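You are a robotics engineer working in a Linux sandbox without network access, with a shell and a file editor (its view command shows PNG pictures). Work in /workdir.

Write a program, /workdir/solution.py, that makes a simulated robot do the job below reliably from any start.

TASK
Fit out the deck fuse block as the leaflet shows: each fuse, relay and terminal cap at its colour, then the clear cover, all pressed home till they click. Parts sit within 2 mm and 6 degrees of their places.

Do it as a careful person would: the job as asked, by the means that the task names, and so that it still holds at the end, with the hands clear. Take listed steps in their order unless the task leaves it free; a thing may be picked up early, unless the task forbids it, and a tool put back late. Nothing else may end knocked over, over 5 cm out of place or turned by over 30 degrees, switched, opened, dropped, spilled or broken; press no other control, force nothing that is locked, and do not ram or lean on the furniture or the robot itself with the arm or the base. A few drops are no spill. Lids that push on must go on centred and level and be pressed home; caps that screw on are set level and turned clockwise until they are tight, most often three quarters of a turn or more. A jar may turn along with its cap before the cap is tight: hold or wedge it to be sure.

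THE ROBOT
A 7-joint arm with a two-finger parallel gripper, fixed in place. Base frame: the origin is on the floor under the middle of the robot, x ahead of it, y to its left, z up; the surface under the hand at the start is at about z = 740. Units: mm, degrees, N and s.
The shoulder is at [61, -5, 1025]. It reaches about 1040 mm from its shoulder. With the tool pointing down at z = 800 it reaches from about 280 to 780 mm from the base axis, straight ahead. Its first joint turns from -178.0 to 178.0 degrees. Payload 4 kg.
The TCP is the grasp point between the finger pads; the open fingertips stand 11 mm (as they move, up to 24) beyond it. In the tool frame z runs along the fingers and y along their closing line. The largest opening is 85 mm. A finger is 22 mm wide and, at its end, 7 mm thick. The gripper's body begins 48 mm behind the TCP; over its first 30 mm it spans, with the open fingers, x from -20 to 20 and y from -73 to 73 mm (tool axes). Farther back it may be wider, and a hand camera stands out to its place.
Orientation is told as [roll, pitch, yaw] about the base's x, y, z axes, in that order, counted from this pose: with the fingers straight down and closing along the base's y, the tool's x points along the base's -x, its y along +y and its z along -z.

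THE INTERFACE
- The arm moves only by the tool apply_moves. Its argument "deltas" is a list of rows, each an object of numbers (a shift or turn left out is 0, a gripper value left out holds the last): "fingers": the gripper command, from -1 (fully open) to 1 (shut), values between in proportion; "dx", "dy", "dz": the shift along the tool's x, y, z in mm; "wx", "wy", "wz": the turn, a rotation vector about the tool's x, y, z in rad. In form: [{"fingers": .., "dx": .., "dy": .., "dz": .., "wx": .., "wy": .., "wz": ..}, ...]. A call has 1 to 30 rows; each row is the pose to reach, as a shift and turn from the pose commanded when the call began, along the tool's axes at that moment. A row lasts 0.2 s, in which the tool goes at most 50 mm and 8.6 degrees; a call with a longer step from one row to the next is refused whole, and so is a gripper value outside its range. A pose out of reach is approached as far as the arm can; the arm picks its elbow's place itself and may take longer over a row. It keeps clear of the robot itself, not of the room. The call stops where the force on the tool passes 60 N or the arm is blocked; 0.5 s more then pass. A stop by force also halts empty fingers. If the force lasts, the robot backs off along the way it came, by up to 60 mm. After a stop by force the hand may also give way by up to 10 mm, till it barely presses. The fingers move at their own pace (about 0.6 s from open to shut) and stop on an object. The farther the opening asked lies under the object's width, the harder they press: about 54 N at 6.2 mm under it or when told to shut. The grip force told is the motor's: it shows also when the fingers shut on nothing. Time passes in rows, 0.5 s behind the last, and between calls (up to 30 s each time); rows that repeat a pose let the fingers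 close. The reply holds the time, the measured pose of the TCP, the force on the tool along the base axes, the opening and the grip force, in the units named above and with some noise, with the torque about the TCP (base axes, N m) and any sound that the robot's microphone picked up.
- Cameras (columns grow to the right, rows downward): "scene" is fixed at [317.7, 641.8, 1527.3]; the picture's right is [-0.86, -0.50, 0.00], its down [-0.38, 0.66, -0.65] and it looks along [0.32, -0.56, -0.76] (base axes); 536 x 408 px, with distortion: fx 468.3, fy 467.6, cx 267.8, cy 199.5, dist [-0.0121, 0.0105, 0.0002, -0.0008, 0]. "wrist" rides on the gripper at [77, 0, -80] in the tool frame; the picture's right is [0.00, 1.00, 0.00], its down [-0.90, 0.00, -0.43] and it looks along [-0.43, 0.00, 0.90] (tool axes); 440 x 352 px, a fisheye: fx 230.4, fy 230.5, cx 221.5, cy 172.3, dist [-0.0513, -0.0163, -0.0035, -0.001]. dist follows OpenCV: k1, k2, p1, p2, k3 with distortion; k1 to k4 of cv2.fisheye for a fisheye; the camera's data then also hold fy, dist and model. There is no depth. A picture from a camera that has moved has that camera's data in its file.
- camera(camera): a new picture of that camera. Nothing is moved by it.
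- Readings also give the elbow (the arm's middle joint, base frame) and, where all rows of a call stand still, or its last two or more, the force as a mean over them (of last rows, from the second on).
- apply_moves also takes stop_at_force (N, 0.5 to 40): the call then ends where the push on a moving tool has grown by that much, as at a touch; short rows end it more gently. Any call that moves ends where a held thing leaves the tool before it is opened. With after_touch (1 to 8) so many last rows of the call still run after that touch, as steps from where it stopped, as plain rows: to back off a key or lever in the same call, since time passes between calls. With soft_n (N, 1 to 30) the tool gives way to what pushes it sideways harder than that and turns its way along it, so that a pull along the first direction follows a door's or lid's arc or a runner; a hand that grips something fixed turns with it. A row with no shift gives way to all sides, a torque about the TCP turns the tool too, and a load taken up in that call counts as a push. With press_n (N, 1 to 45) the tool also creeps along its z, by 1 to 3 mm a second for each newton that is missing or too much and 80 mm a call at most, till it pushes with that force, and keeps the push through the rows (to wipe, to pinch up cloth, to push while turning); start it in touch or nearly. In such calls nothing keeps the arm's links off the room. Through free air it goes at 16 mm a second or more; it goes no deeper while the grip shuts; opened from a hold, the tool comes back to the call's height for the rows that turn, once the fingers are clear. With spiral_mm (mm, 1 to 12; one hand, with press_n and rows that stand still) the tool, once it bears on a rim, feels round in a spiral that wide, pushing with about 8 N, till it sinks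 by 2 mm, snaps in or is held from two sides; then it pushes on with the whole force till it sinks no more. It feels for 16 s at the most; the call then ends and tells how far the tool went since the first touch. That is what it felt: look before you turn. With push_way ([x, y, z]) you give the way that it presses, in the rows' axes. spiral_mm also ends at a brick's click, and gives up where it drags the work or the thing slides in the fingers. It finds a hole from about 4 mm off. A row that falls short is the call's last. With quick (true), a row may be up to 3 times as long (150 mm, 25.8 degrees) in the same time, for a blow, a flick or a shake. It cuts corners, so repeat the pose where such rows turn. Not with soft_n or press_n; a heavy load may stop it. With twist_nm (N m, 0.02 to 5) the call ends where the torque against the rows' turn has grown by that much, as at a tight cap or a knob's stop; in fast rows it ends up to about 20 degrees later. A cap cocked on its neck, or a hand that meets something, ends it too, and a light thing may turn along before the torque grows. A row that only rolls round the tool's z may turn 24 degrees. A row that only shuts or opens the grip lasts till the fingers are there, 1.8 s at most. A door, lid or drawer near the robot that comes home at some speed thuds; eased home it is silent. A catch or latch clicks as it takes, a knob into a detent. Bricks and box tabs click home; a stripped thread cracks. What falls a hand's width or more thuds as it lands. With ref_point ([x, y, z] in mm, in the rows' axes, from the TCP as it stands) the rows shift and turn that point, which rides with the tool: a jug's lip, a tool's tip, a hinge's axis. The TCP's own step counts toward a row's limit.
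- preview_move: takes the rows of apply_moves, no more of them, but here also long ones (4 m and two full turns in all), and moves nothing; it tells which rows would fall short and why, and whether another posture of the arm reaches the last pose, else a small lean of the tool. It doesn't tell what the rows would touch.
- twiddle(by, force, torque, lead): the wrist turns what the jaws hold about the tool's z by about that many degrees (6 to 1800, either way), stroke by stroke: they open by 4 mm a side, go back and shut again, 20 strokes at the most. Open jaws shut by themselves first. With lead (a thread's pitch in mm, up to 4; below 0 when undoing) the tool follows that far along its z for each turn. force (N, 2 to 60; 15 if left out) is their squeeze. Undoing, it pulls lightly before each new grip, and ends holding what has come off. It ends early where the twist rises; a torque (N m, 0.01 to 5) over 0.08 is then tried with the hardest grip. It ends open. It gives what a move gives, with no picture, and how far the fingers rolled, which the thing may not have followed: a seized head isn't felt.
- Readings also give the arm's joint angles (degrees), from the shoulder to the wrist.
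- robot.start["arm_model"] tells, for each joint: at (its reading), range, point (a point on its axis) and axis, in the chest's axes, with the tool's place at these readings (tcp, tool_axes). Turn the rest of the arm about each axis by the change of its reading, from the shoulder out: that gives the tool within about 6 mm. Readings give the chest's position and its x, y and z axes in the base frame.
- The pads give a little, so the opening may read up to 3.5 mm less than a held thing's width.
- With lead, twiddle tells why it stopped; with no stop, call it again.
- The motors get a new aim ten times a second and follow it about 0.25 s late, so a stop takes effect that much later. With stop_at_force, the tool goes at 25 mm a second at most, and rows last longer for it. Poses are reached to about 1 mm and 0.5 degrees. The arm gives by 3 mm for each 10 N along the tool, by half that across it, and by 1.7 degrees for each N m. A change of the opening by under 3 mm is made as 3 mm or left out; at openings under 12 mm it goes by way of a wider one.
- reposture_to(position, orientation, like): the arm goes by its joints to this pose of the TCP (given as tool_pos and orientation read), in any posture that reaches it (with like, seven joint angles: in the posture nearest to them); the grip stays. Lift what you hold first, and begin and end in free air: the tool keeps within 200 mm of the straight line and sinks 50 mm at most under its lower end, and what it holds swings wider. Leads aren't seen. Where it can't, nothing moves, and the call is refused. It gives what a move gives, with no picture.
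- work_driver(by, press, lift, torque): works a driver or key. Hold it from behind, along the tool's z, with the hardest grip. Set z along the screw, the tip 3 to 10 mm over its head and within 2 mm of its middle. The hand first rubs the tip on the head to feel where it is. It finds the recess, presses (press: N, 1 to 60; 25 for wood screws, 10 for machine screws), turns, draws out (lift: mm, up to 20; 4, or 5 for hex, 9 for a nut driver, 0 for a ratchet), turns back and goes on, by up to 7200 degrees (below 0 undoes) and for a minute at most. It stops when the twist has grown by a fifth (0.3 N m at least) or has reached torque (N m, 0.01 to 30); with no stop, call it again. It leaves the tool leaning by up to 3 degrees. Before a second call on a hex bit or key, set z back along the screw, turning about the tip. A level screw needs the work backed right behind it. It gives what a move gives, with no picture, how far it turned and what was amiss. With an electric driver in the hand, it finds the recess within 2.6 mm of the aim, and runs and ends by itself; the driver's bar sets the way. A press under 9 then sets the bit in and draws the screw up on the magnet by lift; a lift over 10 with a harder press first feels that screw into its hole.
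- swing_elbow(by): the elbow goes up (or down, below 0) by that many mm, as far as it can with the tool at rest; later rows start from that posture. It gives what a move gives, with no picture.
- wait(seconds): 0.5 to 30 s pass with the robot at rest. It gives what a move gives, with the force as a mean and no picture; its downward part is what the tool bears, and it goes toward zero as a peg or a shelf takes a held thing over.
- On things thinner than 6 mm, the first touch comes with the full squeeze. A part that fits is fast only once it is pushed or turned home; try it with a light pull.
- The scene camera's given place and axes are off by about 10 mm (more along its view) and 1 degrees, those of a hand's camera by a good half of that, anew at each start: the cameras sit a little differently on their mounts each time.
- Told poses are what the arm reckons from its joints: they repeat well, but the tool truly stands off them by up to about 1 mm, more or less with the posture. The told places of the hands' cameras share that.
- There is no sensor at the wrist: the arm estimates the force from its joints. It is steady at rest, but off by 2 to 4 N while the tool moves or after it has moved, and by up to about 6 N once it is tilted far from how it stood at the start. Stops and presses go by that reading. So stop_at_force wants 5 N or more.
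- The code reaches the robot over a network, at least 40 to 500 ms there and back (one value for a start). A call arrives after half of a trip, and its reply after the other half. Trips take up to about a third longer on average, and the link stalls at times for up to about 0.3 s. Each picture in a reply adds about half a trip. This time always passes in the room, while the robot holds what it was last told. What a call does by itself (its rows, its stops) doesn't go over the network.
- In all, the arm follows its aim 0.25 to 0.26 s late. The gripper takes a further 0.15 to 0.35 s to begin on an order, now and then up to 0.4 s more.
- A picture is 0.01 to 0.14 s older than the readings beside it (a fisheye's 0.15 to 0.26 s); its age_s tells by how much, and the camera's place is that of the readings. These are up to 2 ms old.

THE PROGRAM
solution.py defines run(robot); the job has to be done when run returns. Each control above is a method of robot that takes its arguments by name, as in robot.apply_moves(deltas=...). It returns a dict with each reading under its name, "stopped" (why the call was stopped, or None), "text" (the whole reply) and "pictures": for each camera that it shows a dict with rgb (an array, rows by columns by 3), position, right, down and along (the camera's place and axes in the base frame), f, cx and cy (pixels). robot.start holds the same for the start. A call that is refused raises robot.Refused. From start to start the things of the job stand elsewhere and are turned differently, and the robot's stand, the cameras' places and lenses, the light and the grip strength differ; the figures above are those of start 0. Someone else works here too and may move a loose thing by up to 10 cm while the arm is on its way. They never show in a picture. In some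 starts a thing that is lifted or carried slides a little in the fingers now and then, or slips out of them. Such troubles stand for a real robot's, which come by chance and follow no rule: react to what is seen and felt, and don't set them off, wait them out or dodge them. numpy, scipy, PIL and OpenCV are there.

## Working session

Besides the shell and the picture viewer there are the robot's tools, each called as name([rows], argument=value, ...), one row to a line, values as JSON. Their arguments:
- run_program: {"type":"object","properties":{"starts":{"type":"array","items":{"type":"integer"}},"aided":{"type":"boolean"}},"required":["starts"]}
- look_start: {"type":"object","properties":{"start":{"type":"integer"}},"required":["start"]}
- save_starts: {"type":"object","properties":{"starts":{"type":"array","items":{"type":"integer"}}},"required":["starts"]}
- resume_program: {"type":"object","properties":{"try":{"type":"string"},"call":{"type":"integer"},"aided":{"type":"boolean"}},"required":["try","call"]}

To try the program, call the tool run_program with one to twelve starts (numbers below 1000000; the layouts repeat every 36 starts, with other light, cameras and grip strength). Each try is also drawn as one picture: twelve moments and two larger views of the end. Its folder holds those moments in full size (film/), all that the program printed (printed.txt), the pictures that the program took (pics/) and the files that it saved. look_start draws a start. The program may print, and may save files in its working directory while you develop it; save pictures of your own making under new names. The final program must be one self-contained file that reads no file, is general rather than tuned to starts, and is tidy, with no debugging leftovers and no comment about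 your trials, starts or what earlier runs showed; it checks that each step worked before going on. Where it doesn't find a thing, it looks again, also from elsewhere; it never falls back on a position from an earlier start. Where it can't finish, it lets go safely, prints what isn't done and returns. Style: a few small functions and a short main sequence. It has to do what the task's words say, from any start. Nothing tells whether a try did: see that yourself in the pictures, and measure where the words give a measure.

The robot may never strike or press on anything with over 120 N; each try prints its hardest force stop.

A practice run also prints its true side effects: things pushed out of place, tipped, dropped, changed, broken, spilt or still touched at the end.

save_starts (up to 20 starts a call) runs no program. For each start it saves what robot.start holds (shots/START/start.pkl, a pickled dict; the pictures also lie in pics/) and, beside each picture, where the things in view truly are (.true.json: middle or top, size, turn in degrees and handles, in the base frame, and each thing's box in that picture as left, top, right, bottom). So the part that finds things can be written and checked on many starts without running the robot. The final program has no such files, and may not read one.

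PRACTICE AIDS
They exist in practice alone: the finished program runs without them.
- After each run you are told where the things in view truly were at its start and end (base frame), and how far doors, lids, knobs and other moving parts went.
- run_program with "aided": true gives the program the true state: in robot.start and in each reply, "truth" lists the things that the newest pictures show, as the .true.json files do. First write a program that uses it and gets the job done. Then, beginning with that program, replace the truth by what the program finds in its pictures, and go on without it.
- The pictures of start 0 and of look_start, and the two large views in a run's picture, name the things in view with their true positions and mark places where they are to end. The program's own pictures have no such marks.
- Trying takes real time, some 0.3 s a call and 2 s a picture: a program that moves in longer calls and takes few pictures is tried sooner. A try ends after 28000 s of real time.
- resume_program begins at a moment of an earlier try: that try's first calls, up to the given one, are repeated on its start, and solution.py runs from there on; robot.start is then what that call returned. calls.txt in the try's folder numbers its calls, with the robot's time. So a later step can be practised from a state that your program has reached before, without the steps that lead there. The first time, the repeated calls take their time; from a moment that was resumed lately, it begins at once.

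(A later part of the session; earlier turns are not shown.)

```bash
cd /workdir; python3 -c "
import json,pickle
for s in range(36):
    st=pickle.load(open(f'shots/{s}/start.pkl','rb'))
    T={}
    for c in ('scene','wrist'):
        for t in json.load(open(f'shots/{s}/pics/000_{c}.true.json'))['things']:
            T[(t['name'],tuple(t['centre']))]=t
    print('==',s,st['tool_pos'],st['orientation'],len(T),'scene',st['pictures']['scene']['position'],st['pictures']['scene']['rgb'].shape,st['pictures']['wrist']['rgb'].shape,st['pictures']['wrist']['f'])
    print('  '+'; '.join(f\"{t['name'].split()[0][:3]}{t['name'].split()[-1][0].upper()} {int(t['centre'][0])},{int(t['centre'][1])},{int(t['centre'][2])} y{int(t['yaw'])}\"+(f\" T{t['tilt']}\" if t['tilt'] else '') for t in T.values()))
"
```

```text
== 0 [487.6, -105.9, 1054.6] [0.0, 0.0, 0.0] 16 scene [ 317.7  641.8 1527.3] (408, 536, 3) (352, 440, 3) 230.4
  bluF 580,243,767 y-117 T7; bluF 630,236,767 y-90; yelF 594,382,753 y76 T90; yelF 630,380,767 y-90; oraF 518,339,753 y3 T90; oraF 630,308,767 y-90; greF 595,442,753 y-95 T90; greF 630,344,767 y-90; redF 560,272,767 y-90; redF 630,272,767 y-90; blaR 722,401,763 y-125 T90; greR 720,303,769 y-90; blaR 782,246,763 y44 T90; redC 528,-67,761 y151; blaC 529,-211,761 y31; cleC 715,-232,780 y96
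== 1 [410.9, 340.4, 1013.2] [0.1, -0.1, 0.0] 16 scene [ 218.6 -597.4 1594. ] (408, 536, 3) (352, 440, 3) 230.4
  bluF 478,-11,753 y-128 T90; bluF 580,36,767 y-90; yelF 548,130,753 y29 T90; yelF 580,180,767 y-90; oraF 510,108,767 y-90; oraF 580,108,767 y-90; greF 510,144,767 y-90; greF 580,144,767 y-90; redF 510,72,767 y-90; redF 580,72,767 y-90; blaR 706,175,763 y50 T90; greR 670,103,769 y-90; blaR 740,54,763 y-27 T90; redC 528,-356,761 y-136; blaC 512,-492,761 y-108; cleC 635,-415,780 y-90
== 2 [449.9, -93.3, 1067.8] [0.0, 0.0, 0.0] 16 scene [ 212.2  493.6 1337.2] (408, 536, 3) (352, 440, 3) 230.4
  bluF 554,-46,753 y-142 T90; bluF 630,36,767 y-90; yelF 548,204,753 y177 T90; yelF 630,180,767 y-90; oraF 560,108,767 y-90; oraF 630,108,767 y-90; greF 560,144,767 y-90; greF 630,144,767 y-90; redF 550,27,767 y-90 T4; redF 630,72,767 y-90; blaR 682,152,763 y-48 T90; greR 720,103,769 y-90; blaR 799,6,763 y8 T90; redC 557,-314,761 y-180; blaC 590,-407,761 y44; cleC 733,-428,780 y-13
== 3 [398.0, -275.7, 1018.6] [0.0, 0.0, 0.0] 16 scene [ 182.8  210.3 1615. ] (408, 536, 3) (352, 440, 3) 230.4
  bluF 510,-64,767 y-90; bluF 600,-87,753 y1 T90; yelF 478,135,753 y25 T90; yelF 580,80,767 y-90; oraF 510,8,767 y-90; oraF 580,8,767 y-90; greF 564,147,753 y20 T90; greF 580,44,767 y-90; redF 510,-28,767 y-90; redF 580,-28,767 y-90; blaR 649,156,763 y64 T90; greR 670,3,769 y-90; blaR 670,-59,769 y-90; redC 498,-392,761 y19; blaC 543,-525,761 y127; cleC 635,-515,780 y-90
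== 4 [454.1, 310.9, 1027.9] [0.1, 0.0, 0.0] 16 scene [ 207.8 -612.4 1439.2] (408, 536, 3) (352, 440, 3) 230.4
  bluF 560,136,767 y-90; bluF 631,108,753 y-44 T90; yelF 526,282,753 y-70 T90; yelF 596,268,753 y-70 T90; oraF 560,208,767 y-90; oraF 630,208,767 y-90; greF 568,337,753 y109 T90; greF 630,244,767 y-90; redF 560,172,767 y-90; redF 630,172,767 y-90; blaR 684,278,763 y0 T90; greR 720,203,769 y-90; blaR 796,166,763 y-46 T90; redC 540,-198,761 y36; blaC 527,-303,761 y0; cleC 744,-326,780 y-119
== 5 [450.9, 90.2, 1104.0] [0.0, 0.0, 0.0] 16 scene [ 298.  -832.1 1455.7] (408, 536, 3) (352, 440, 3) 230.4
  bluF 480,12,753 y-19 T90; bluF 580,36,767 y-90; yelF 510,180,767 y-90; yelF 580,180,767 y-90; oraF 510,108,767 y-90; oraF 580,108,767 y-90; greF 510,144,767 y-90; greF 580,144,767 y-90; redF 511,-45,753 y99 T90; redF 580,72,767 y-90; blaR 670,165,769 y-90; greR 708,102,763 y7 T90; blaR 670,41,769 y-90; redC 531,-387,761 y-52; blaC 532,-454,761 y-96; cleC 685,-457,780 y-134
== 6 [290.4, -356.8, 1023.7] [0.1, 0.0, 0.1] 16 scene [  88.9  384.8 1362.2] (408, 536, 3) (352, 440, 3) 230.4
  bluF 545,-85,753 y8 T90; bluF 580,-64,767 y-90; yelF 503,150,753 y28 T90; yelF 601,140,753 y57 T90; oraF 549,97,753 y41 T90; oraF 580,8,767 y-90; greF 510,111,753 y160 T90; greF 600,99,759 y-108 T109; redF 484,-52,762 y167 T90; redF 580,-28,767 y-90; blaR 659,113,763 y4 T90; greR 670,3,769 y-90; blaR 670,-59,769 y-90; redC 537,-423,761 y17; blaC 476,-509,761 y19; cleC 654,-543,780 y-149
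== 7 [310.2, -297.9, 1098.2] [-0.1, 0.0, 0.0] 16 scene [ 177.6  623.1 1755.6] (408, 536, 3) (352, 440, 3) 230.4
  bluF 484,-117,753 y-45 T90; bluF 580,-14,767 y-90; yelF 510,130,767 y-90; yelF 580,130,767 y-90; oraF 510,58,767 y-90; oraF 580,58,767 y-90; greF 510,94,767 y-90; greF 580,94,767 y-90; redF 487,-45,753 y160 T90; redF 580,22,767 y-90; blaR 660,145,763 y3 T90; greR 635,57,763 y-35 T90; blaR 720,-5,763 y99 T90; redC 558,-386,761 y21; blaC 516,-456,761 y114; cleC 689,-460,780 y66
== 8 [380.8, -257.5, 1027.1] [-0.1, 0.0, -0.1] 16 scene [ -18.4  558.7 1799.8] (408, 536, 3) (352, 440, 3) 230.4
  bluF 497,-11,753 y-131 T90; bluF 580,36,767 y-90; yelF 547,199,753 y-35 T90; yelF 569,251,753 y35 T90; oraF 510,108,767 y-90; oraF 580,108,767 y-90; greF 498,207,753 y4 T90; greF 577,160,761 y90 T47; redF 510,72,767 y-90; redF 580,72,767 y-90; blaR 670,165,769 y-90; greR 670,103,769 y-90; blaR 736,48,763 y56 T90; redC 491,-253,761 y157; blaC 493,-430,761 y83; cleC 640,-457,780 y109
== 9 [459.1, -34.6, 1054.4] [0.2, 0.0, -0.5] 16 scene [ 258.1  546.4 1513.5] (408, 536, 3) (352, 440, 3) 230.4
  bluF 467,82,753 y-108 T90; bluF 580,86,767 y-90; yelF 537,261,753 y-144 T90; yelF 580,230,767 y-90; oraF 510,158,767 y-90; oraF 580,158,767 y-90; greF 545,185,761 y124 T82; greF 588,272,753 y19 T90; redF 510,122,767 y-90; redF 580,122,767 y-90; blaR 640,299,763 y4 T90; greR 670,153,769 y-90; blaR 648,82,770 y136; redC 541,-287,761 y-57; blaC 553,-391,761 y-85; cleC 685,-395,780 y-72
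== 10 [485.1, -34.2, 999.7] [0.0, 0.0, 0.2] 16 scene [ 361.8  570.8 1346.5] (408, 536, 3) (352, 440, 3) 230.4
  bluF 529,-37,753 y91 T90; bluF 635,12,753 y-178 T90; yelF 518,191,753 y65 T90; yelF 630,180,767 y-90; oraF 560,108,767 y-90; oraF 630,108,767 y-90; greF 560,144,767 y-90; greF 630,144,767 y-90; redF 556,12,753 y168 T90; redF 630,72,767 y-90; blaR 756,152,763 y-73 T90; greR 720,103,769 y-90; blaR 720,41,769 y-90; redC 565,-262,761 y-100; blaC 560,-425,761 y-90; cleC 715,-465,780 y38
== 11 [276.5, -329.0, 1086.9] [0.0, 0.0, 0.0] 16 scene [  115.8 -1023.9  1740.3] (408, 536, 3) (352, 440, 3) 230.4
  bluF 477,-76,753 y110 T90; bluF 580,-64,767 y-90; yelF 500,135,753 y47 T90; yelF 541,168,752 y90 T111; oraF 510,8,767 y-90; oraF 580,8,767 y-90; greF 510,44,767 y-90; greF 546,123,753 y68 T90; redF 476,-43,756 y104 T87; redF 580,-28,767 y-90; blaR 696,127,763 y74 T90; greR 670,3,769 y-90; blaR 711,-55,763 y146 T90; redC 504,-400,761 y-107; blaC 510,-525,761 y-90; cleC 635,-515,780 y-90
== 12 [459.4, 16.3, 1030.3] [0.0, 0.0, 0.0] 16 scene [ 255.5 -953.  1773.1] (408, 536, 3) (352, 440, 3) 230.4
  bluF 476,-5,753 y102 T90; bluF 580,36,767 y-90; yelF 477,217,753 y-19 T90; yelF 552,229,753 y-54 T90; oraF 510,108,767 y-90; oraF 580,108,767 y-90; greF 510,144,767 y-90; greF 580,144,767 y-90; redF 510,72,767 y-90; redF 548,16,753 y1 T90; blaR 700,204,763 y-61 T90; greR 676,136,768 y90 T42; blaR 670,41,769 y-90; redC 483,-301,761 y-134; blaC 479,-419,761 y-20; cleC 648,-394,780 y43
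== 13 [484.1, 247.1, 1046.5] [0.0, 0.0, 0.0] 16 scene [ 261.2 -767.4 1476. ] (408, 536, 3) (352, 440, 3) 230.4
  bluF 503,-62,753 y155 T90; bluF 571,14,753 y178 T90; yelF 495,203,753 y-180 T90; yelF 580,180,767 y-90; oraF 510,108,767 y-90; oraF 580,108,767 y-90; greF 510,144,767 y-90; greF 580,144,767 y-90; redF 475,20,753 y-49 T90; redF 525,7,753 y-98 T90; blaR 671,213,763 y-12 T90; greR 670,103,769 y-90; blaR 709,55,763 y-138 T90; redC 486,-343,761 y-31; blaC 503,-471,761 y156; cleC 641,-438,780 y113
== 14 [455.9, 58.4, 1065.3] [0.0, 0.0, -0.1] 16 scene [ 393.4  551.7 1491.3] (408, 536, 3) (352, 440, 3) 230.4
  bluF 577,74,753 y-61 T90; bluF 671,104,767 y51; yelF 606,303,753 y119 T90; yelF 682,278,753 y2 T90; oraF 577,176,753 y140 T90; oraF 680,160,768 y-90 T8; greF 588,255,753 y10 T90; greF 680,194,767 y-90; redF 610,122,767 y-90; redF 685,141,762 y90 T41; blaR 741,242,763 y-57 T90; greR 770,153,769 y-90; blaR 802,71,763 y30 T90; redC 609,-282,761 y99; blaC 593,-434,761 y103; cleC 789,-340,780 y-105
== 15 [362.0, 283.0, 1069.8] [0.0, 0.1, 0.1] 16 scene [  75.2 -544.4 1444.2] (408, 536, 3) (352, 440, 3) 230.4
  bluF 526,98,753 y-106 T90; bluF 630,86,767 y-90; yelF 523,190,753 y-43 T90; yelF 614,295,753 y60 T90; oraF 519,150,753 y89 T90; oraF 630,158,767 y-90; greF 526,264,753 y4 T90; greF 668,196,753 y-178 T90; redF 598,101,753 y21 T90; redF 630,122,767 y-90; blaR 717,272,763 y-13 T90; greR 720,153,769 y-90; blaR 720,91,769 y-90; redC 538,-331,761 y155; blaC 586,-412,761 y64; cleC 704,-347,780 y-26
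== 16 [487.7, 239.9, 1057.0] [0.0, 0.0, 0.0] 16 scene [ 240.6 -889.4 1818.2] (408, 536, 3) (352, 440, 3) 230.4
  bluF 510,36,767 y-90; bluF 589,6,753 y-15 T90; yelF 533,203,753 y148 T90; yelF 605,211,753 y68 T90; oraF 522,94,763 y-90 T52; oraF 580,108,767 y-90; greF 474,190,753 y162 T90; greF 618,156,753 y58 T90; redF 507,4,753 y-116 T90; redF 580,72,767 y-90; blaR 670,165,769 y-90; greR 712,108,763 y-23 T90; blaR 718,52,763 y-47 T90; redC 476,-359,761 y-131; blaC 513,-477,761 y37; cleC 656,-422,780 y107
== 17 [459.0, 260.2, 1058.0] [0.0, 0.0, 0.0] 16 scene [ 264.6 -948.5 1874.4] (408, 536, 3) (352, 440, 3) 230.4
  bluF 560,-64,767 y-90; bluF 630,-64,767 y-90; yelF 529,102,753 y54 T90; yelF 604,104,753 y84 T90; oraF 595,29,753 y-137 T90; oraF 630,8,767 y-90; greF 584,141,753 y14 T90; greF 656,138,753 y-131 T90; redF 560,-28,767 y-90; redF 630,-28,767 y-90; blaR 750,95,763 y65 T90; greR 687,29,763 y35 T90; blaR 757,-76,763 y-119 T90; redC 579,-448,761 y-57; blaC 529,-519,761 y-32; cleC 685,-515,780 y-90
== 18 [378.0, -262.2, 1073.0] [0.0, 0.0, -0.1] 16 scene [ 272.5  410.4 1632.9] (408, 536, 3) (352, 440, 3) 230.4
  bluF 497,58,753 y-17 T90; bluF 580,86,767 y-90; yelF 504,283,753 y-10 T90; yelF 589,263,753 y-90 T90; oraF 510,158,767 y-90; oraF 615,178,753 y-96 T90; greF 510,194,767 y-90; greF 560,214,761 y-89 T48; redF 510,122,767 y-90; redF 580,122,767 y-90; blaR 709,264,763 y-106 T90; greR 670,153,769 y-90; blaR 720,108,763 y38 T90; redC 510,-238,761 y26; blaC 495,-410,761 y158; cleC 673,-391,780 y139
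== 19 [540.6, 57.0, 1005.5] [0.0, 0.0, 0.0] 16 scene [ 411.8 -806.  1522.1] (408, 536, 3) (352, 440, 3) 230.4
  bluF 477,-64,753 y-44 T90; bluF 580,36,767 y-90; yelF 510,180,767 y-90; yelF 554,207,753 y72 T90; oraF 510,108,767 y-90; oraF 580,108,767 y-90; greF 510,144,767 y-90; greF 580,144,767 y-90; redF 526,10,753 y90 T90; redF 580,72,767 y-90; blaR 670,165,769 y-90; greR 670,103,769 y-90; blaR 632,23,763 y154 T90; redC 480,-348,761 y14; blaC 536,-418,761 y72; cleC 646,-483,780 y-68
== 20 [505.3, -204.9, 1040.8] [-0.1, -0.1, 0.0] 16 scene [  240.8 -1126.8  1739.8] (408, 536, 3) (352, 440, 3) 230.4
  bluF 476,-79,753 y-18 T90; bluF 580,-64,767 y-90; yelF 510,80,767 y-90; yelF 601,148,753 y-2 T90; oraF 510,8,767 y-90; oraF 567,24,761 y-90 T47; greF 510,44,767 y-90; greF 544,120,753 y35 T90; redF 510,-28,767 y-90; redF 546,-50,760 y125 T90; blaR 632,63,763 y-39 T90; greR 670,3,769 y-90; blaR 670,-59,769 y-90; redC 497,-423,761 y-119; blaC 479,-510,761 y25; cleC 628,-550,780 y-98
== 21 [330.3, -319.4, 1039.0] [0.0, 0.1, 0.0] 16 scene [ 188.9  423.8 1443.2] (408, 536, 3) (352, 440, 3) 230.4
  bluF 580,-37,753 y171 T90; bluF 654,-36,753 y151 T90; yelF 585,214,753 y89 T90; yelF 624,205,753 y66 T90; oraF 560,58,767 y-90; oraF 630,58,767 y-90; greF 544,163,753 y128 T90; greF 630,94,767 y-90; redF 525,24,753 y-77 T90; redF 630,22,767 y-90; blaR 702,145,763 y15 T90; greR 720,53,769 y-90; blaR 720,-9,769 y-90; redC 530,-310,761 y47; blaC 601,-460,761 y141; cleC 685,-465,780 y-90
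== 22 [540.2, -62.3, 1010.8] [0.0, -0.1, 0.0] 16 scene [ 300.1 -692.9 1389.8] (408, 536, 3) (352, 440, 3) 230.4
  bluF 533,105,753 y147 T90; bluF 618,114,753 y179 T90; yelF 594,298,753 y25 T90; yelF 627,321,753 y-161 T90; oraF 523,204,753 y-171 T90; oraF 630,208,767 y-90; greF 560,244,767 y-90; greF 667,266,753 y-19 T90; redF 526,162,753 y82 T90; redF 630,172,767 y-90; blaR 741,299,763 y127 T90; greR 720,203,769 y-90; blaR 779,120,763 y-47 T90; redC 558,-166,761 y61; blaC 585,-320,761 y122; cleC 685,-315,780 y-90
== 23 [454.8, 275.5, 1041.4] [-0.1, 0.0, 0.0] 16 scene [ 369.5 -505.5 1619.3] (408, 536, 3) (352, 440, 3) 230.4
  bluF 606,100,753 y96 T90; bluF 690,155,762 y90 T41; yelF 622,305,753 y9 T90; yelF 687,350,753 y30 T90; oraF 610,208,767 y-90; oraF 680,208,767 y-90; greF 646,275,753 y-73 T90; greF 718,277,753 y63 T90; redF 610,172,767 y-90; redF 680,174,768 y-90 T8; blaR 809,338,763 y-14 T90; greR 808,197,763 y44 T90; blaR 770,141,769 y-90; redC 604,-214,761 y3; blaC 658,-325,761 y-112; cleC 777,-315,780 y-156
== 24 [445.3, 115.2, 1053.1] [0.0, 0.0, 0.0] 16 scene [  77.  -672.3 1403.3] (408, 536, 3) (352, 440, 3) 230.4
  bluF 493,49,753 y-120 T90; bluF 580,86,767 y-90; yelF 511,279,753 y-133 T90; yelF 580,230,767 y-90; oraF 510,158,767 y-90; oraF 580,158,767 y-90; greF 474,181,753 y6 T90; greF 592,277,753 y142 T90; redF 510,122,767 y-90; redF 580,122,767 y-90; blaR 680,247,763 y-5 T90; greR 670,153,769 y-90; blaR 732,104,763 y-69 T90; redC 511,-297,761 y102; blaC 503,-410,761 y162; cleC 634,-400,780 y68
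== 25 [352.1, 295.4, 1076.2] [0.1, 0.1, 0.0] 16 scene [ 202.5 -690.8 1898.3] (408, 536, 3) (352, 440, 3) 230.4
  bluF 527,53,753 y-144 T90; bluF 630,136,767 y-90; yelF 543,308,753 y-144 T90; yelF 621,313,753 y-117 T90; oraF 560,208,767 y-90; oraF 630,208,767 y-90; greF 526,261,753 y147 T90; greF 630,244,767 y-90; redF 560,172,767 y-90; redF 630,172,767 y-90; blaR 697,322,763 y-167 T90; greR 720,203,769 y-90; blaR 781,125,763 y-20 T90; redC 560,-265,761 y-90; blaC 526,-395,761 y-122; cleC 725,-316,780 y-63
== 26 [487.1, -241.7, 1021.6] [-0.1, 0.0, 0.0] 16 scene [ 133.7  517.3 1824.9] (408, 536, 3) (352, 440, 3) 230.4
  bluF 560,-64,767 y-90; bluF 630,-64,767 y-90; yelF 526,35,753 y-56 T90; yelF 630,80,767 y-90; oraF 560,8,767 y-90; oraF 630,8,767 y-90; greF 554,151,753 y37 T90; greF 628,136,753 y131 T90; redF 560,-28,767 y-90; redF 630,-28,767 y-90; blaR 728,157,763 y62 T90; greR 720,3,769 y-90; blaR 784,-43,763 y-54 T90; redC 548,-430,761 y-105; blaC 543,-522,761 y-154; cleC 685,-515,780 y-90
== 27 [330.7, -319.0, 1032.5] [0.1, 0.1, 0.0] 16 scene [ 128.1  404.9 1476.3] (408, 536, 3) (352, 440, 3) 230.4
  bluF 499,-43,753 y56 T90; bluF 595,-40,753 y-62 T90; yelF 544,179,753 y-19 T90; yelF 611,208,753 y103 T90; oraF 510,58,767 y-90; oraF 582,154,753 y-172 T90; greF 476,146,753 y148 T90; greF 619,68,753 y-154 T90; redF 510,22,767 y-90; redF 580,22,767 y-90; blaR 680,165,763 y-35 T90; greR 710,42,763 y37 T90; blaR 736,-13,763 y17 T90; redC 504,-322,761 y-179; blaC 478,-456,761 y-55; cleC 647,-475,780 y134
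== 28 [415.2, 265.0, 997.0] [0.0, 0.0, 0.0] 16 scene [ 188.  -535.1 1555.7] (408, 536, 3) (352, 440, 3) 230.4
  bluF 560,36,767 y-90; bluF 630,36,767 y-90; yelF 523,149,753 y-3 T90; yelF 630,180,767 y-90; oraF 560,108,767 y-90; oraF 630,108,767 y-90; greF 578,245,753 y-31 T90; greF 623,238,753 y-11 T90; redF 560,72,767 y-90; redF 630,72,767 y-90; blaR 692,214,763 y122 T90; greR 720,103,769 y-90; blaR 756,39,763 y-70 T90; redC 570,-332,761 y-118; blaC 534,-405,761 y-68; cleC 685,-415,780 y-90
== 29 [494.9, 21.2, 1058.7] [0.0, 0.0, 0.1] 16 scene [ 390.4 -697.3 1640.4] (408, 536, 3) (352, 440, 3) 230.4
  bluF 560,-64,767 y-90; bluF 596,-66,757 y-1 T62; yelF 576,130,753 y-178 T90; yelF 624,148,753 y63 T90; oraF 560,8,767 y-90; oraF 630,8,767 y-90; greF 537,142,753 y1 T90; greF 655,102,753 y-128 T90; redF 560,-28,767 y-90; redF 630,-28,767 y-90; blaR 753,105,763 y-51 T90; greR 759,-4,763 y51 T90; blaR 758,-53,763 y-1 T90; redC 554,-424,761 y123; blaC 531,-526,761 y-140; cleC 697,-529,780 y18
== 30 [478.0, 222.3, 1005.8] [0.0, 0.0, 0.0] 16 scene [ 152.1 -595.1 1478.2] (408, 536, 3) (352, 440, 3) 230.4
  bluF 510,86,767 y-90; bluF 580,86,767 y-90; yelF 512,210,761 y-90 T47; yelF 589,254,753 y-175 T90; oraF 510,158,767 y-90; oraF 543,176,753 y-44 T90; greF 478,263,753 y3 T90; greF 560,311,753 y90 T90; redF 510,122,767 y-90; redF 580,122,767 y-90; blaR 670,215,769 y-90; greR 670,153,769 y-90; blaR 670,91,769 y-90; redC 489,-288,761 y-173; blaC 488,-366,761 y-107; cleC 681,-346,780 y56
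== 31 [415.3, -198.1, 1098.5] [0.0, -0.1, 0.1] 16 scene [ 239.9  329.2 1610.7] (408, 536, 3) (352, 440, 3) 230.4
  bluF 546,130,753 y70 T90; bluF 580,86,767 y-90; yelF 510,230,767 y-90; yelF 572,259,753 y-56 T90; oraF 510,158,767 y-90; oraF 580,158,767 y-90; greF 510,194,767 y-90; greF 580,194,767 y-90; redF 506,18,753 y22 T90; redF 580,122,767 y-90; blaR 707,222,763 y-69 T90; greR 702,149,763 y49 T90; blaR 775,74,758 y-1 T180; redC 491,-294,761 y153; blaC 496,-363,761 y-78; cleC 678,-378,780 y124
== 32 [527.8, -128.5, 995.0] [0.0, 0.0, 0.0] 16 scene [ 346.   651.  1453.4] (408, 536, 3) (352, 440, 3) 230.4
  bluF 529,86,753 y-155 T90; bluF 594,131,753 y71 T90; yelF 578,344,753 y-76 T90; yelF 629,322,753 y150 T90; oraF 594,236,758 y2 T62; oraF 630,208,767 y-90; greF 523,256,753 y-69 T90; greF 630,244,767 y-90; redF 560,172,767 y-90; redF 630,172,767 y-90; blaR 719,336,763 y47 T90; greR 720,203,769 y-90; blaR 763,133,763 y-16 T90; redC 587,-287,761 y93; blaC 527,-315,761 y-90; cleC 741,-305,780 y-179
== 33 [481.7, -229.1, 1014.0] [0.0, 0.0, 0.1] 16 scene [  25.1  353.4 1445.5] (408, 536, 3) (352, 440, 3) 230.4
  bluF 476,-25,753 y75 T90; bluF 580,-14,767 y-90; yelF 474,208,753 y82 T90; yelF 620,145,753 y20 T90; oraF 510,58,767 y-90; oraF 547,108,753 y-83 T90; greF 472,100,753 y-47 T90; greF 558,162,753 y1 T90; redF 523,2,761 y90 T47; redF 580,22,767 y-90; blaR 684,173,763 y-69 T90; greR 710,59,763 y106 T90; blaR 670,-9,769 y-90; redC 523,-384,761 y156; blaC 490,-453,761 y71; cleC 685,-455,780 y-105
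== 34 [429.8, 332.5, 1061.3] [0.0, 0.0, 0.0] 16 scene [ 178.8 -407.4 1637.6] (408, 536, 3) (352, 440, 3) 230.4
  bluF 510,86,767 y-90; bluF 580,86,767 y-90; yelF 487,253,753 y29 T90; yelF 605,306,753 y107 T90; oraF 545,204,759 y-15 T68; oraF 580,160,768 y-90 T8; greF 473,199,753 y-1 T90; greF 580,261,753 y107 T90; redF 475,113,753 y-72 T90; redF 604,138,762 y74 T39; blaR 667,264,763 y98 T90; greR 670,153,769 y-90; blaR 741,76,763 y-65 T90; redC 545,-303,761 y29; blaC 555,-388,761 y144; cleC 635,-365,780 y-90
== 35 [469.4, 122.4, 1046.0] [0.0, -0.1, 0.1] 16 scene [ 248.3 -754.5 1358.8] (408, 536, 3) (352, 440, 3) 230.4
  bluF 470,80,753 y-71 T90; bluF 580,86,767 y-90; yelF 513,214,767 y-131; yelF 580,232,768 y-90 T8; oraF 510,158,767 y-90; oraF 621,202,753 y14 T90; greF 550,286,753 y56 T90; greF 568,213,762 y-91 T41; redF 510,122,767 y-90; redF 580,122,767 y-90; blaR 709,218,763 y1 T90; greR 670,153,769 y-90; blaR 630,102,763 y65 T90; redC 519,-281,761 y115; blaC 543,-396,761 y127; cleC 635,-365,780 y-90
```

```bash
cd /workdir; python3 -c "
import cv2, numpy as np
for k in range(3):
    ims=[cv2.resize(cv2.imread(f'shots/{s}/pics/000_scene.png'),(536,408)) for s in range(k*12,k*12+12)]
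    cv2.imwrite(f'v/m{k}.png',np.vstack([np.hstack(ims[i*3:i*3+3]) for i in range(4)]))
"
```

```text
(no output)
```

View /workdir/v/m0.png

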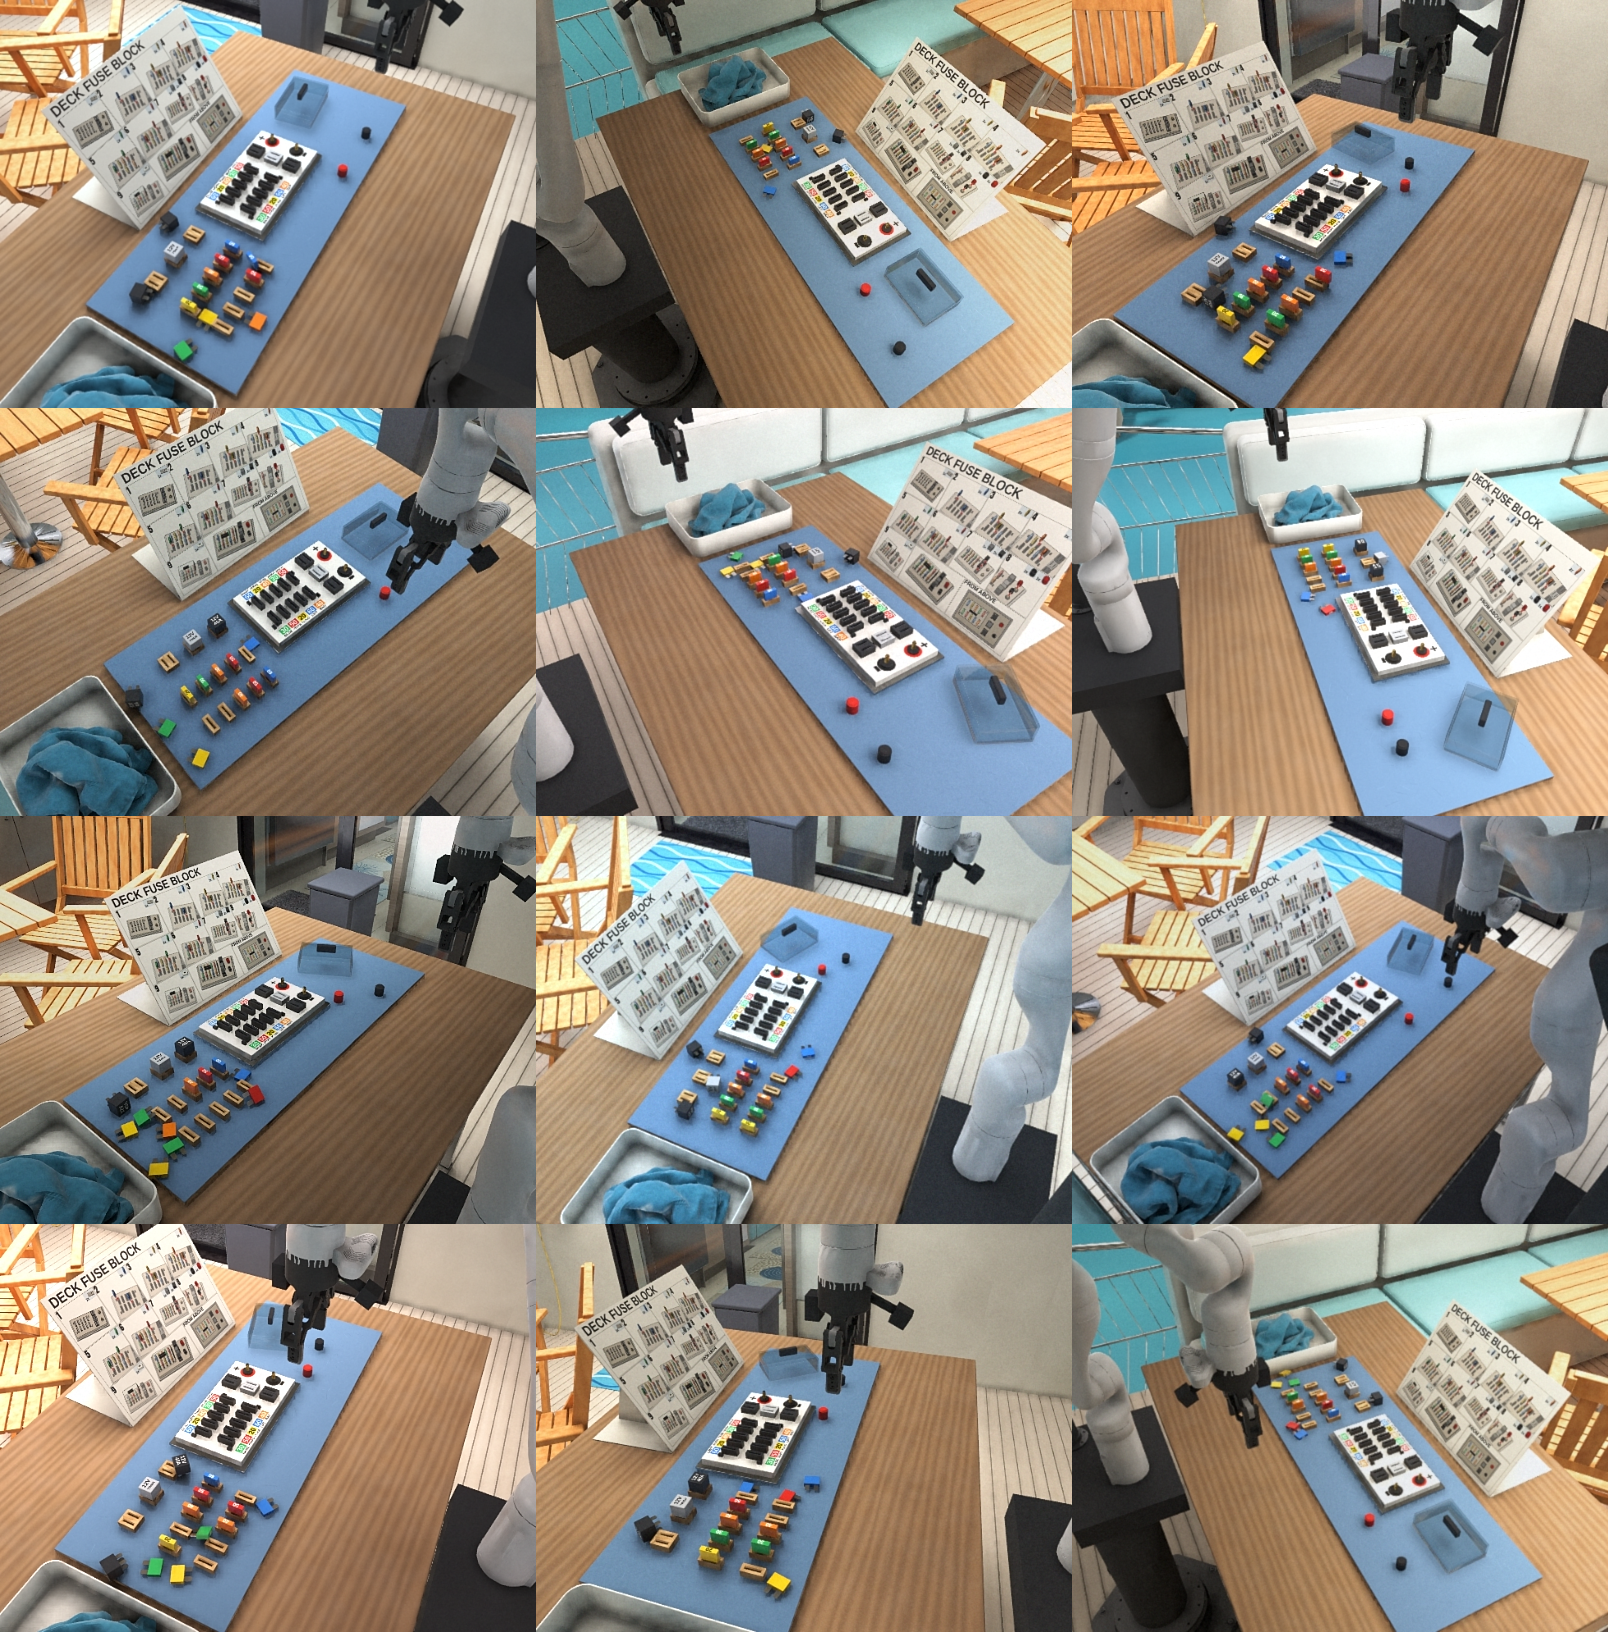

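```bash
cd /workdir; mkdir -p src; cat > src/base.py <<'EOF'
import numpy as np, cv2, pickle, time
from scipy.spatial.transform import Rotation as Rot
DOWN = np.diag([-1.0, 1.0, -1.0])
def rot(axis, deg):
    a = np.asarray({'x':(1,0,0),'y':(0,1,0),'z':(0,0,1)}.get(axis, axis) if isinstance(axis,str) else axis, float)
    return Rot.from_rotvec(a/np.linalg.norm(a)*np.radians(deg)).as_matrix()
class Arm:
    def __init__(s, robot):
        s.robot = robot; s.fingers=-1; s.log=[]; s.take(robot.start); s.cp, s.cR = s.p.copy(), s.R.copy()
    def take(s, r):
        s.r = r
        if 'tool_pos' in r:
            s.p = np.array(r['tool_pos'], float)
            s.R = Rot.from_euler('xyz', r['orientation'], degrees=True).as_matrix() @ DOWN
        return r
    def rows(s, p, R, fingers=None, step=40, turn=8):
        d = s.cR.T @ (np.asarray(p,float) - s.cp); w = Rot.from_matrix(s.cR.T @ R).as_rotvec()
        n = max(1, int(np.ceil(max(np.linalg.norm(d)/step, np.degrees(np.linalg.norm(w))/turn))))
        return d, w, n
    def go(s, p, R=None, fingers=None, step=40, turn=8, hold=0, **kw):
        R = s.cR if R is None else R
        if fingers is not None: s.fingers = fingers
        while True:
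            d, w, n = s.rows(p, R, step=step, turn=turn)
            m = min(n, 30-hold)
            rows = [dict(fingers=float(s.fingers), **dict(zip(('dx','dy','dz','wx','wy','wz'), map(float, np.r_[d, w]*(min(i+1,m))/n)))) for i in range(m+hold)]
            t=time.time()
            r = s.take(s.robot.apply_moves(deltas=rows, **kw))
            s.dt=time.time()-t
            if r['stopped']:
                s.cp, s.cR = s.p.copy(), s.R.copy(); return r
            s.cp = s.cp + s.cR @ d*m/n; s.cR = s.cR @ Rot.from_rotvec(w*m/n).as_matrix()
            if m == n: return r
    def look(s, cam='wrist'):
        r = s.robot.camera(camera=cam)
        s.log.append(dict(pic=r['pictures'][cam], p=s.p.copy(), R=s.R.copy(), truth=r.get('truth'), width=s.r['grip_width'], joints=s.r['joint angles']))
        return r
    def save(s): pickle.dump(s.log, open('log.pkl','wb'))
EOF
cat src/base.py > solution.py; cat >> solution.py <<'EOF'
def run(robot):
    a = Arm(robot)
    print(robot.start.keys())
    r = a.go([600,0,950], DOWN); print(r['text'], r.keys(), r['pictures'].keys(), a.dt)
    r = a.look(); print(r['text'], r.keys())
    for p,R in [([660,40,850],DOWN),([660,-40,850],DOWN),([690,40,815],DOWN),([640,40,815],DOWN),([690,-45,825],DOWN),([640,-45,825],DOWN),
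                ([660,0,850],rot('z',90)@DOWN),([660,0,850],rot('z',-90)@DOWN),([660,0,900],DOWN),
                ([750,80,960],rot('y',-20)@DOWN),([750,-60,960],rot('y',-20)@DOWN),([740,80,880],rot('y',-20)@DOWN),([740,-60,880],rot('y',-20)@DOWN),
                ([600,300,900],DOWN),([580,300,815],DOWN),([600,390,815],DOWN),([720,400,825],DOWN),([720,300,825],DOWN),([720,300,900],DOWN),([700,-230,900],DOWN),([700,-230,850],DOWN),([530,-67,810],DOWN)]:
        r=a.go(p,R,hold=1); print(p, a.p, r['orientation'], r['stopped'], r['joint angles'], r['ft_force'], r['time_s'], round(a.dt,2))
        a.look()
    a.go([530,-67,900],DOWN)
    for f in (-0.5,0,0.3,0.5,0.7,0.8,0.9,1):
        r=a.go(a.cp,fingers=f,hold=2); print(f,r['grip_width'],r['grasp_force']); a.look()
    a.save()
EOF
```

```text
(no output)
```

run_program(starts=[0], aided=true)

```text
start 0: the program ran to its end; ended at 83 s after 63 calls; force stops 0; side effects: none; picture: runs/004_start0/film.png
truly, at the start (base frame, mm): blue maxi fuse middle [580.0, 243.0, 767.0], turned -117.0 degrees; blue maxi fuse middle [630.0, 236.0, 767.0], turned -90.0 degrees; yellow maxi fuse middle [594.0, 382.0, 753.0], turned 76.0 degrees; yellow maxi fuse middle [630.0, 380.0, 767.0], turned -90.0 degrees; orange maxi fuse middle [518.0, 339.0, 753.0], turned 3.0 degrees; orange maxi fuse middle [630.0, 308.0, 767.0], turned -90.0 degrees; green maxi fuse middle [595.0, 442.0, 753.0], turned -95.0 degrees; green maxi fuse middle [630.0, 344.0, 767.0], turned -90.0 degrees; red maxi fuse middle [560.0, 272.0, 767.0], turned -90.0 degrees; red maxi fuse middle [630.0, 272.0, 767.0], turned -90.0 degrees; black plug-in relay middle [722.0, 401.0, 763.0], turned -125.0 degrees; grey plug-in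 relay middle [720.0, 303.0, 769.0], turned -90.0 degrees; black plug-in relay middle [782.0, 246.0, 763.0], turned 44.0 degrees; red terminal cap middle [528.0, -67.0, 761.0], turned 151.0 degrees; black terminal cap middle [529.0, -211.0, 761.0], turned 31.0 degrees; clear fuse cover middle [715.0, -232.0, 780.0], turned 96.0 degrees
truly, at the end (base frame, mm): blue maxi fuse middle [580.0, 243.0, 767.0], turned -117.0 degrees; blue maxi fuse middle [630.0, 236.0, 767.0], turned -90.0 degrees; yellow maxi fuse middle [594.0, 382.0, 753.0], turned 76.0 degrees; yellow maxi fuse middle [630.0, 380.0, 767.0], turned -90.0 degrees; orange maxi fuse middle [518.0, 339.0, 753.0], turned 3.0 degrees; orange maxi fuse middle [630.0, 308.0, 767.0], turned -90.0 degrees; green maxi fuse middle [595.0, 442.0, 753.0], turned -95.0 degrees; green maxi fuse middle [630.0, 344.0, 767.0], turned -90.0 degrees; red maxi fuse middle [560.0, 272.0, 767.0], turned -90.0 degrees; red maxi fuse middle [630.0, 272.0, 767.0], turned -90.0 degrees; black plug-in relay middle [722.0, 401.0, 763.0], turned -125.0 degrees; grey plug-in relay middle [720.0, 303.0, 769.0], turned -90.0 degrees; black plug-in relay middle [782.0, 246.0, 763.0], turned 44.0 degrees; red terminal cap middle [528.0, -67.0, 761.0], turned 151.0 degrees; black terminal cap middle [529.0, -211.0, 761.0], turned 31.0 degrees; clear fuse cover middle [715.0, -232.0, 780.0], turned 96.0 degrees
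61
[690, -45, 825] [690.1 -45.5 825.1] [0.0, 0.0, 0.0] None [8.7, 57.3, 30.7, 60.2, -27.4, 69.0, -160.3] [0.1, 0.1, -0.8] 13.8 2.08
[640, -45, 825] [640.1 -44.7 825.5] [0.0, -0.1, 0.0] None [11.2, 51.0, 31.0, 74.6, -27.1, 61.5, -156.9] [1.4, 0.1, 0.2] 15.7 1.78
[660, 0, 850] [661.   -0.9 850.4] [0.0, 0.2, 90.3] None [4.3, 49.3, 9.1, 67.3, -7.5, 64.0, -84.8] [0.0, 0.4, 1.0] 19.8 3.89
[660, 0, 850] [ 6.605e+02 -1.000e-01  8.501e+02] [-0.1, -0.1, -35.5] None [30.3, 79.7, 100.4, 68.9, -83.9, 103.2, -175.2] [-0.2, 0.8, -0.1] 25.0 4.78
[660, 0, 900] [ 6.606e+02 -2.000e-01  9.003e+02] [-0.1, 0.0, 54.4] None [29.7, 70.8, 93.4, 65.1, -73.8, 100.7, -88.1] [-0.1, -0.4, 0.3] 29.0 3.47
[750, 80, 960] [647.5 120.2 960. ] [-0.1, -20.0, 54.1] None [41.4, 62.4, 93.7, 80.4, -83.3, 99.1, -87.2] [0.7, 0.8, 0.3] 31.3 1.62
[750, -60, 960] [761.2  38.3 959.6] [0.0, -20.0, 54.2] None [17.7, 66.1, 84.4, 47.1, -88.7, 99.7, -99.1] [-0.1, 1.1, 0.3] 33.7 2.23
[740, 80, 880] [641.9 111.5 879.7] [-0.1, -20.0, 54.2] None [41.7, 68.4, 89.8, 88.3, -88.1, 94.0, -80.0] [-0.2, 1.8, 1.7] 36.2 2.04
[740, -60, 880] [755.7  29.6 880. ] [0.0, -20.0, 54.1] None [20.4, 72.1, 84.5, 57.2, -92.1, 95.2, -91.0] [-0.9, 0.3, 1.1] 38.7 2.31
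[600, 300, 900] [381.4 125.7 899.4] [-0.3, -0.1, 54.2] None [73.4, 67.7, 111.8, 119.5, -60.0, 96.2, -73.6] [0.3, -0.6, 1.3] 42.4 2.96
[580, 300, 815] [370.  109.  814.7] [-0.2, 0.0, 54.2] None [70.4, 75.4, 103.3, 128.5, -70.5, 90.8, -65.8] [0.4, 0.1, 2.0] 44.5 1.78
[600, 390, 815] [308.4 177.9 814.5] [-0.3, 0.0, 54.2] None [87.0, 77.2, 106.7, 132.5, -69.4, 93.0, -77.8] [1.5, 0.1, 0.7] 46.6 1.63
[720, 400, 825] [370.1 282.1 824.3] [-0.2, 0.0, 54.2] None [88.1, 80.1, 103.7, 111.2, -75.6, 98.7, -100.3] [0.5, 0.6, 0.6] 48.9 2.19
[720, 300, 825] [451.4 223.1 824.8] [-0.1, 0.0, 54.2] None [73.7, 78.9, 100.9, 105.1, -76.3, 97.2, -92.4] [1.1, 1.4, 0.8] 51.0 1.2
[720, 300, 900] [451.5 222.8 899.7] [-0.2, -0.1, 54.2] None [74.4, 69.6, 103.7, 100.4, -67.2, 98.8, -95.5] [0.7, 0.9, 0.3] 53.0 1.26
[700, -230, 900] [772.2 -27.  899.4] [-0.2, -0.1, 54.2] None [-0.1, 74.3, 83.0, 3.0, -82.1, 105.1, -122.7] [2.0, 0.7, 0.7] 57.2 3.22
[700, -230, 850] [772.8 -27.2 849.3] [-0.1, -0.1, 54.2] None [7.7, 77.1, 83.3, 21.2, -79.1, 99.5, -112.2] [1.0, 0.9, -0.2] 59.4 1.41
[530, -67, 810] [541.3 -70.2 808.1] [-0.3, -0.1, 54.2] None [33.4, 74.0, 90.4, 98.7, -74.3, 87.8, -60.8] [1.9, 1.2, 0.9] 62.4 2.35
-0.5 63.8 0.1
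0 42.2 0.0
0.3 30.0 0.0
0.5 21.3 0.1
0.7 13.3 0.1
0.8 8.4 0.1
0.9 4.9 0.1
1 0.0 43.0
```

```bash
cd /workdir; ls runs/004_start0 runs/004_start0/pics | head -30; head -c 2500 runs/004_start0/printed.txt; head -5 runs/004_start0/calls.txt | cut -c1-300; cat > src/mont.py <<'EOF'
import sys,pickle,cv2,numpy as np
def mont(ims,cols,scale=1,path='/workdir/v/a.png'):
    ims=[cv2.resize(i,None,fx=scale,fy=scale,interpolation=cv2.INTER_CUBIC) for i in ims]
    h=max(i.shape[0] for i in ims); w=max(i.shape[1] for i in ims)
    ims=[np.pad(i,((0,h-i.shape[0]),(0,w-i.shape[1]),(0,0))) for i in ims]
    while len(ims)%cols: ims.append(np.zeros_like(ims[0]))
    cv2.imwrite(path,np.vstack([np.hstack(ims[i:i+cols]) for i in range(0,len(ims),cols)])[...,::-1])
if __name__=='__main__':
    L=pickle.load(open(sys.argv[1]+'/log.pkl','rb'))
    idx=eval(sys.argv[2]); mont([L[i]['pic']['rgb'] for i in idx],int(sys.argv[3]),float(sys.argv[4]))
EOF
python3 src/mont.py runs/004_start0 "[1,2,3,6]" 2 1.9
```

```text
runs/004_start0:
calls.txt
film
film.png
log.pkl
pics
printed.txt
solution.py

runs/004_start0/pics:
000_scene.json
000_scene.png
000_wrist.json
000_wrist.png
002_wrist.json
002_wrist.png
004_wrist.json
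004_wrist.png
007_wrist.json
007_wrist.png
009_wrist.json
009_wrist.png
012_wrist.json
012_wrist.png
014_wrist.json
014_wrist.png
016_wrist.json
016_wrist.png
019_wrist.json
019_wrist.png
dict_keys(['stopped', 'text', 'time_s', 'tool_pos', 'orientation', 'ft_force', 'ft_torque', 'grip_width', 'grasp_force', 'joint angles', 'elbow', 'chest position', 'chest axes', 'truth', 'pictures', 'arm_model'])
time_s: 2.4
tool_pos: [600.1, -0.9, 950.4]
orientation: [0.0, 0.0, 0.0]
ft_force: [0.6, 1.2, 0.9]
ft_torque: [-0.19, 0.22, -0.15]
grip_width: 85.1
grasp_force: 0.0
joint angles: [18.2, 37.9, 33.7, 75.4, -20.8, 72.8, -164.1]
elbow: [310.1, 75.9, 1355.0]
joints allow a turn about the tool's z of: [30.0, -360.0]
chest position: [-0.0, -0.0, 1024.7]
chest axes: [[1.0, 0.0, 0.0], [0.0, 1.0, 0.0], [0.0, 0.0, 1.0]] dict_keys(['stopped', 'text', 'time_s', 'tool_pos', 'orientation', 'ft_force', 'ft_torque', 'grip_width', 'grasp_force', 'joint angles', 'elbow', "joints allow a turn about the tool's z of", 'chest position', 'chest axes', 'truth', 'pictures']) dict_keys([]) 2.5619161128997803
taken dict_keys(['stopped', 'text', 'taken', 'truth', 'pictures'])
[660, 40, 850] [660.   39.  850.2] [-0.1, 0.0, 0.0] None [18.2, 51.6, 31.0, 67.7, -25.9, 67.3, -167.1] [1.3, -0.6, 0.5] 4.7 2.19
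[660, -40, 850] [660.5 -39.7 850. ] [-0.1, 0.0, 0.0] None [10.7, 51.6, 31.0, 67.7, -25.9, 67.2, -159.6] [2.2, 1.1, 1.2] 7.4 2.73
[690, 40, 815] [689.7  39.8 814.9] [-0.1, 0.0, 0.0] None [16.5, 57.9, 30.5, 60.9, -27.6, 67.8, -167.9] [0.1, 0.9, 1.8] 9.6 1.73
[640, 40, 815] [639.8  39.9 814.9] [0.0, -0.1, 0.0] None [19.5, 51.8, 30.7, 75.2, -27.5, 60.2, -164.9] [1.2, 0.7, 1.0] 11.6 1.61
[690, -45, 825] [690.1 -45.5 825.1] [0.0, 0.0, 0.0] None [8.7, 57.3, 30.7, 60.2, -27.4, 69.0, -160.3] [0.1, 0.1, -0.8] 13.8 2.08
[640, -45, 825] [640.1 -44.7 825.5] [0.0, -0.1, 0.0] None [11.2, 51.0, 31.0, 74.6, -27.1, 61.5, -156.9] [1.4, 0.1, 0.2] 15.7 1.78
[660, 0, 850] [661.   -0.9 850.4] [0.0, 0.2, 90.3] None [4.3, 49.3, 9.1, 67.3, -7.5, 64.0, -84.8] [0.0, 0.4, 1.0] 19.8 3.89
[660, 0, 850] [ 6.605e+02 -1.000e-01  8.501e+02] [-0.1, -0.1, -35.5] None [30.3, 79.7, 100.4, 68.9, -83.9, 103.2, -175.2] [-0.2, 0.8, -0.1] 25.0 4.78
[660, 0, 900] [ 6.606e+02 -2.000e-01  9.003e+02] [-0.1, 0.0, 54.4] None [29.7, 70.8, 93.4, 65.1, -73.8, 100.7, -88.1] [-0.1, -0.4, 0.3] 29.0 3.47
[750, 80, 960] [647.5 120.2 960. ] [-0.1, -20.0, 54.1] None [41.4, 62.4, 93.7, 80.4, -83.3, 99.1, -87.2] [0.7, 0.8, 0.3] 31.3 1.62
[750, -60, 960] [761.2  38.3 959.6] [0.0, -20.0, 54.2] None [17.7, 66.1, 84.4, 47.1, -88.7, 99.7, -99.1] [-0.1, 1.1, 0.3] 33.7 2.23
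[740, 80, 880] [641.9 111.5 879.7] [-0.1, -20.0, 54.2] None [41.7, 68.4, 1 2.4 s apply_moves
2 2.7 s camera
3 4.7 s apply_moves
4 5.1 s camera
5 7.4 s apply_moves
```

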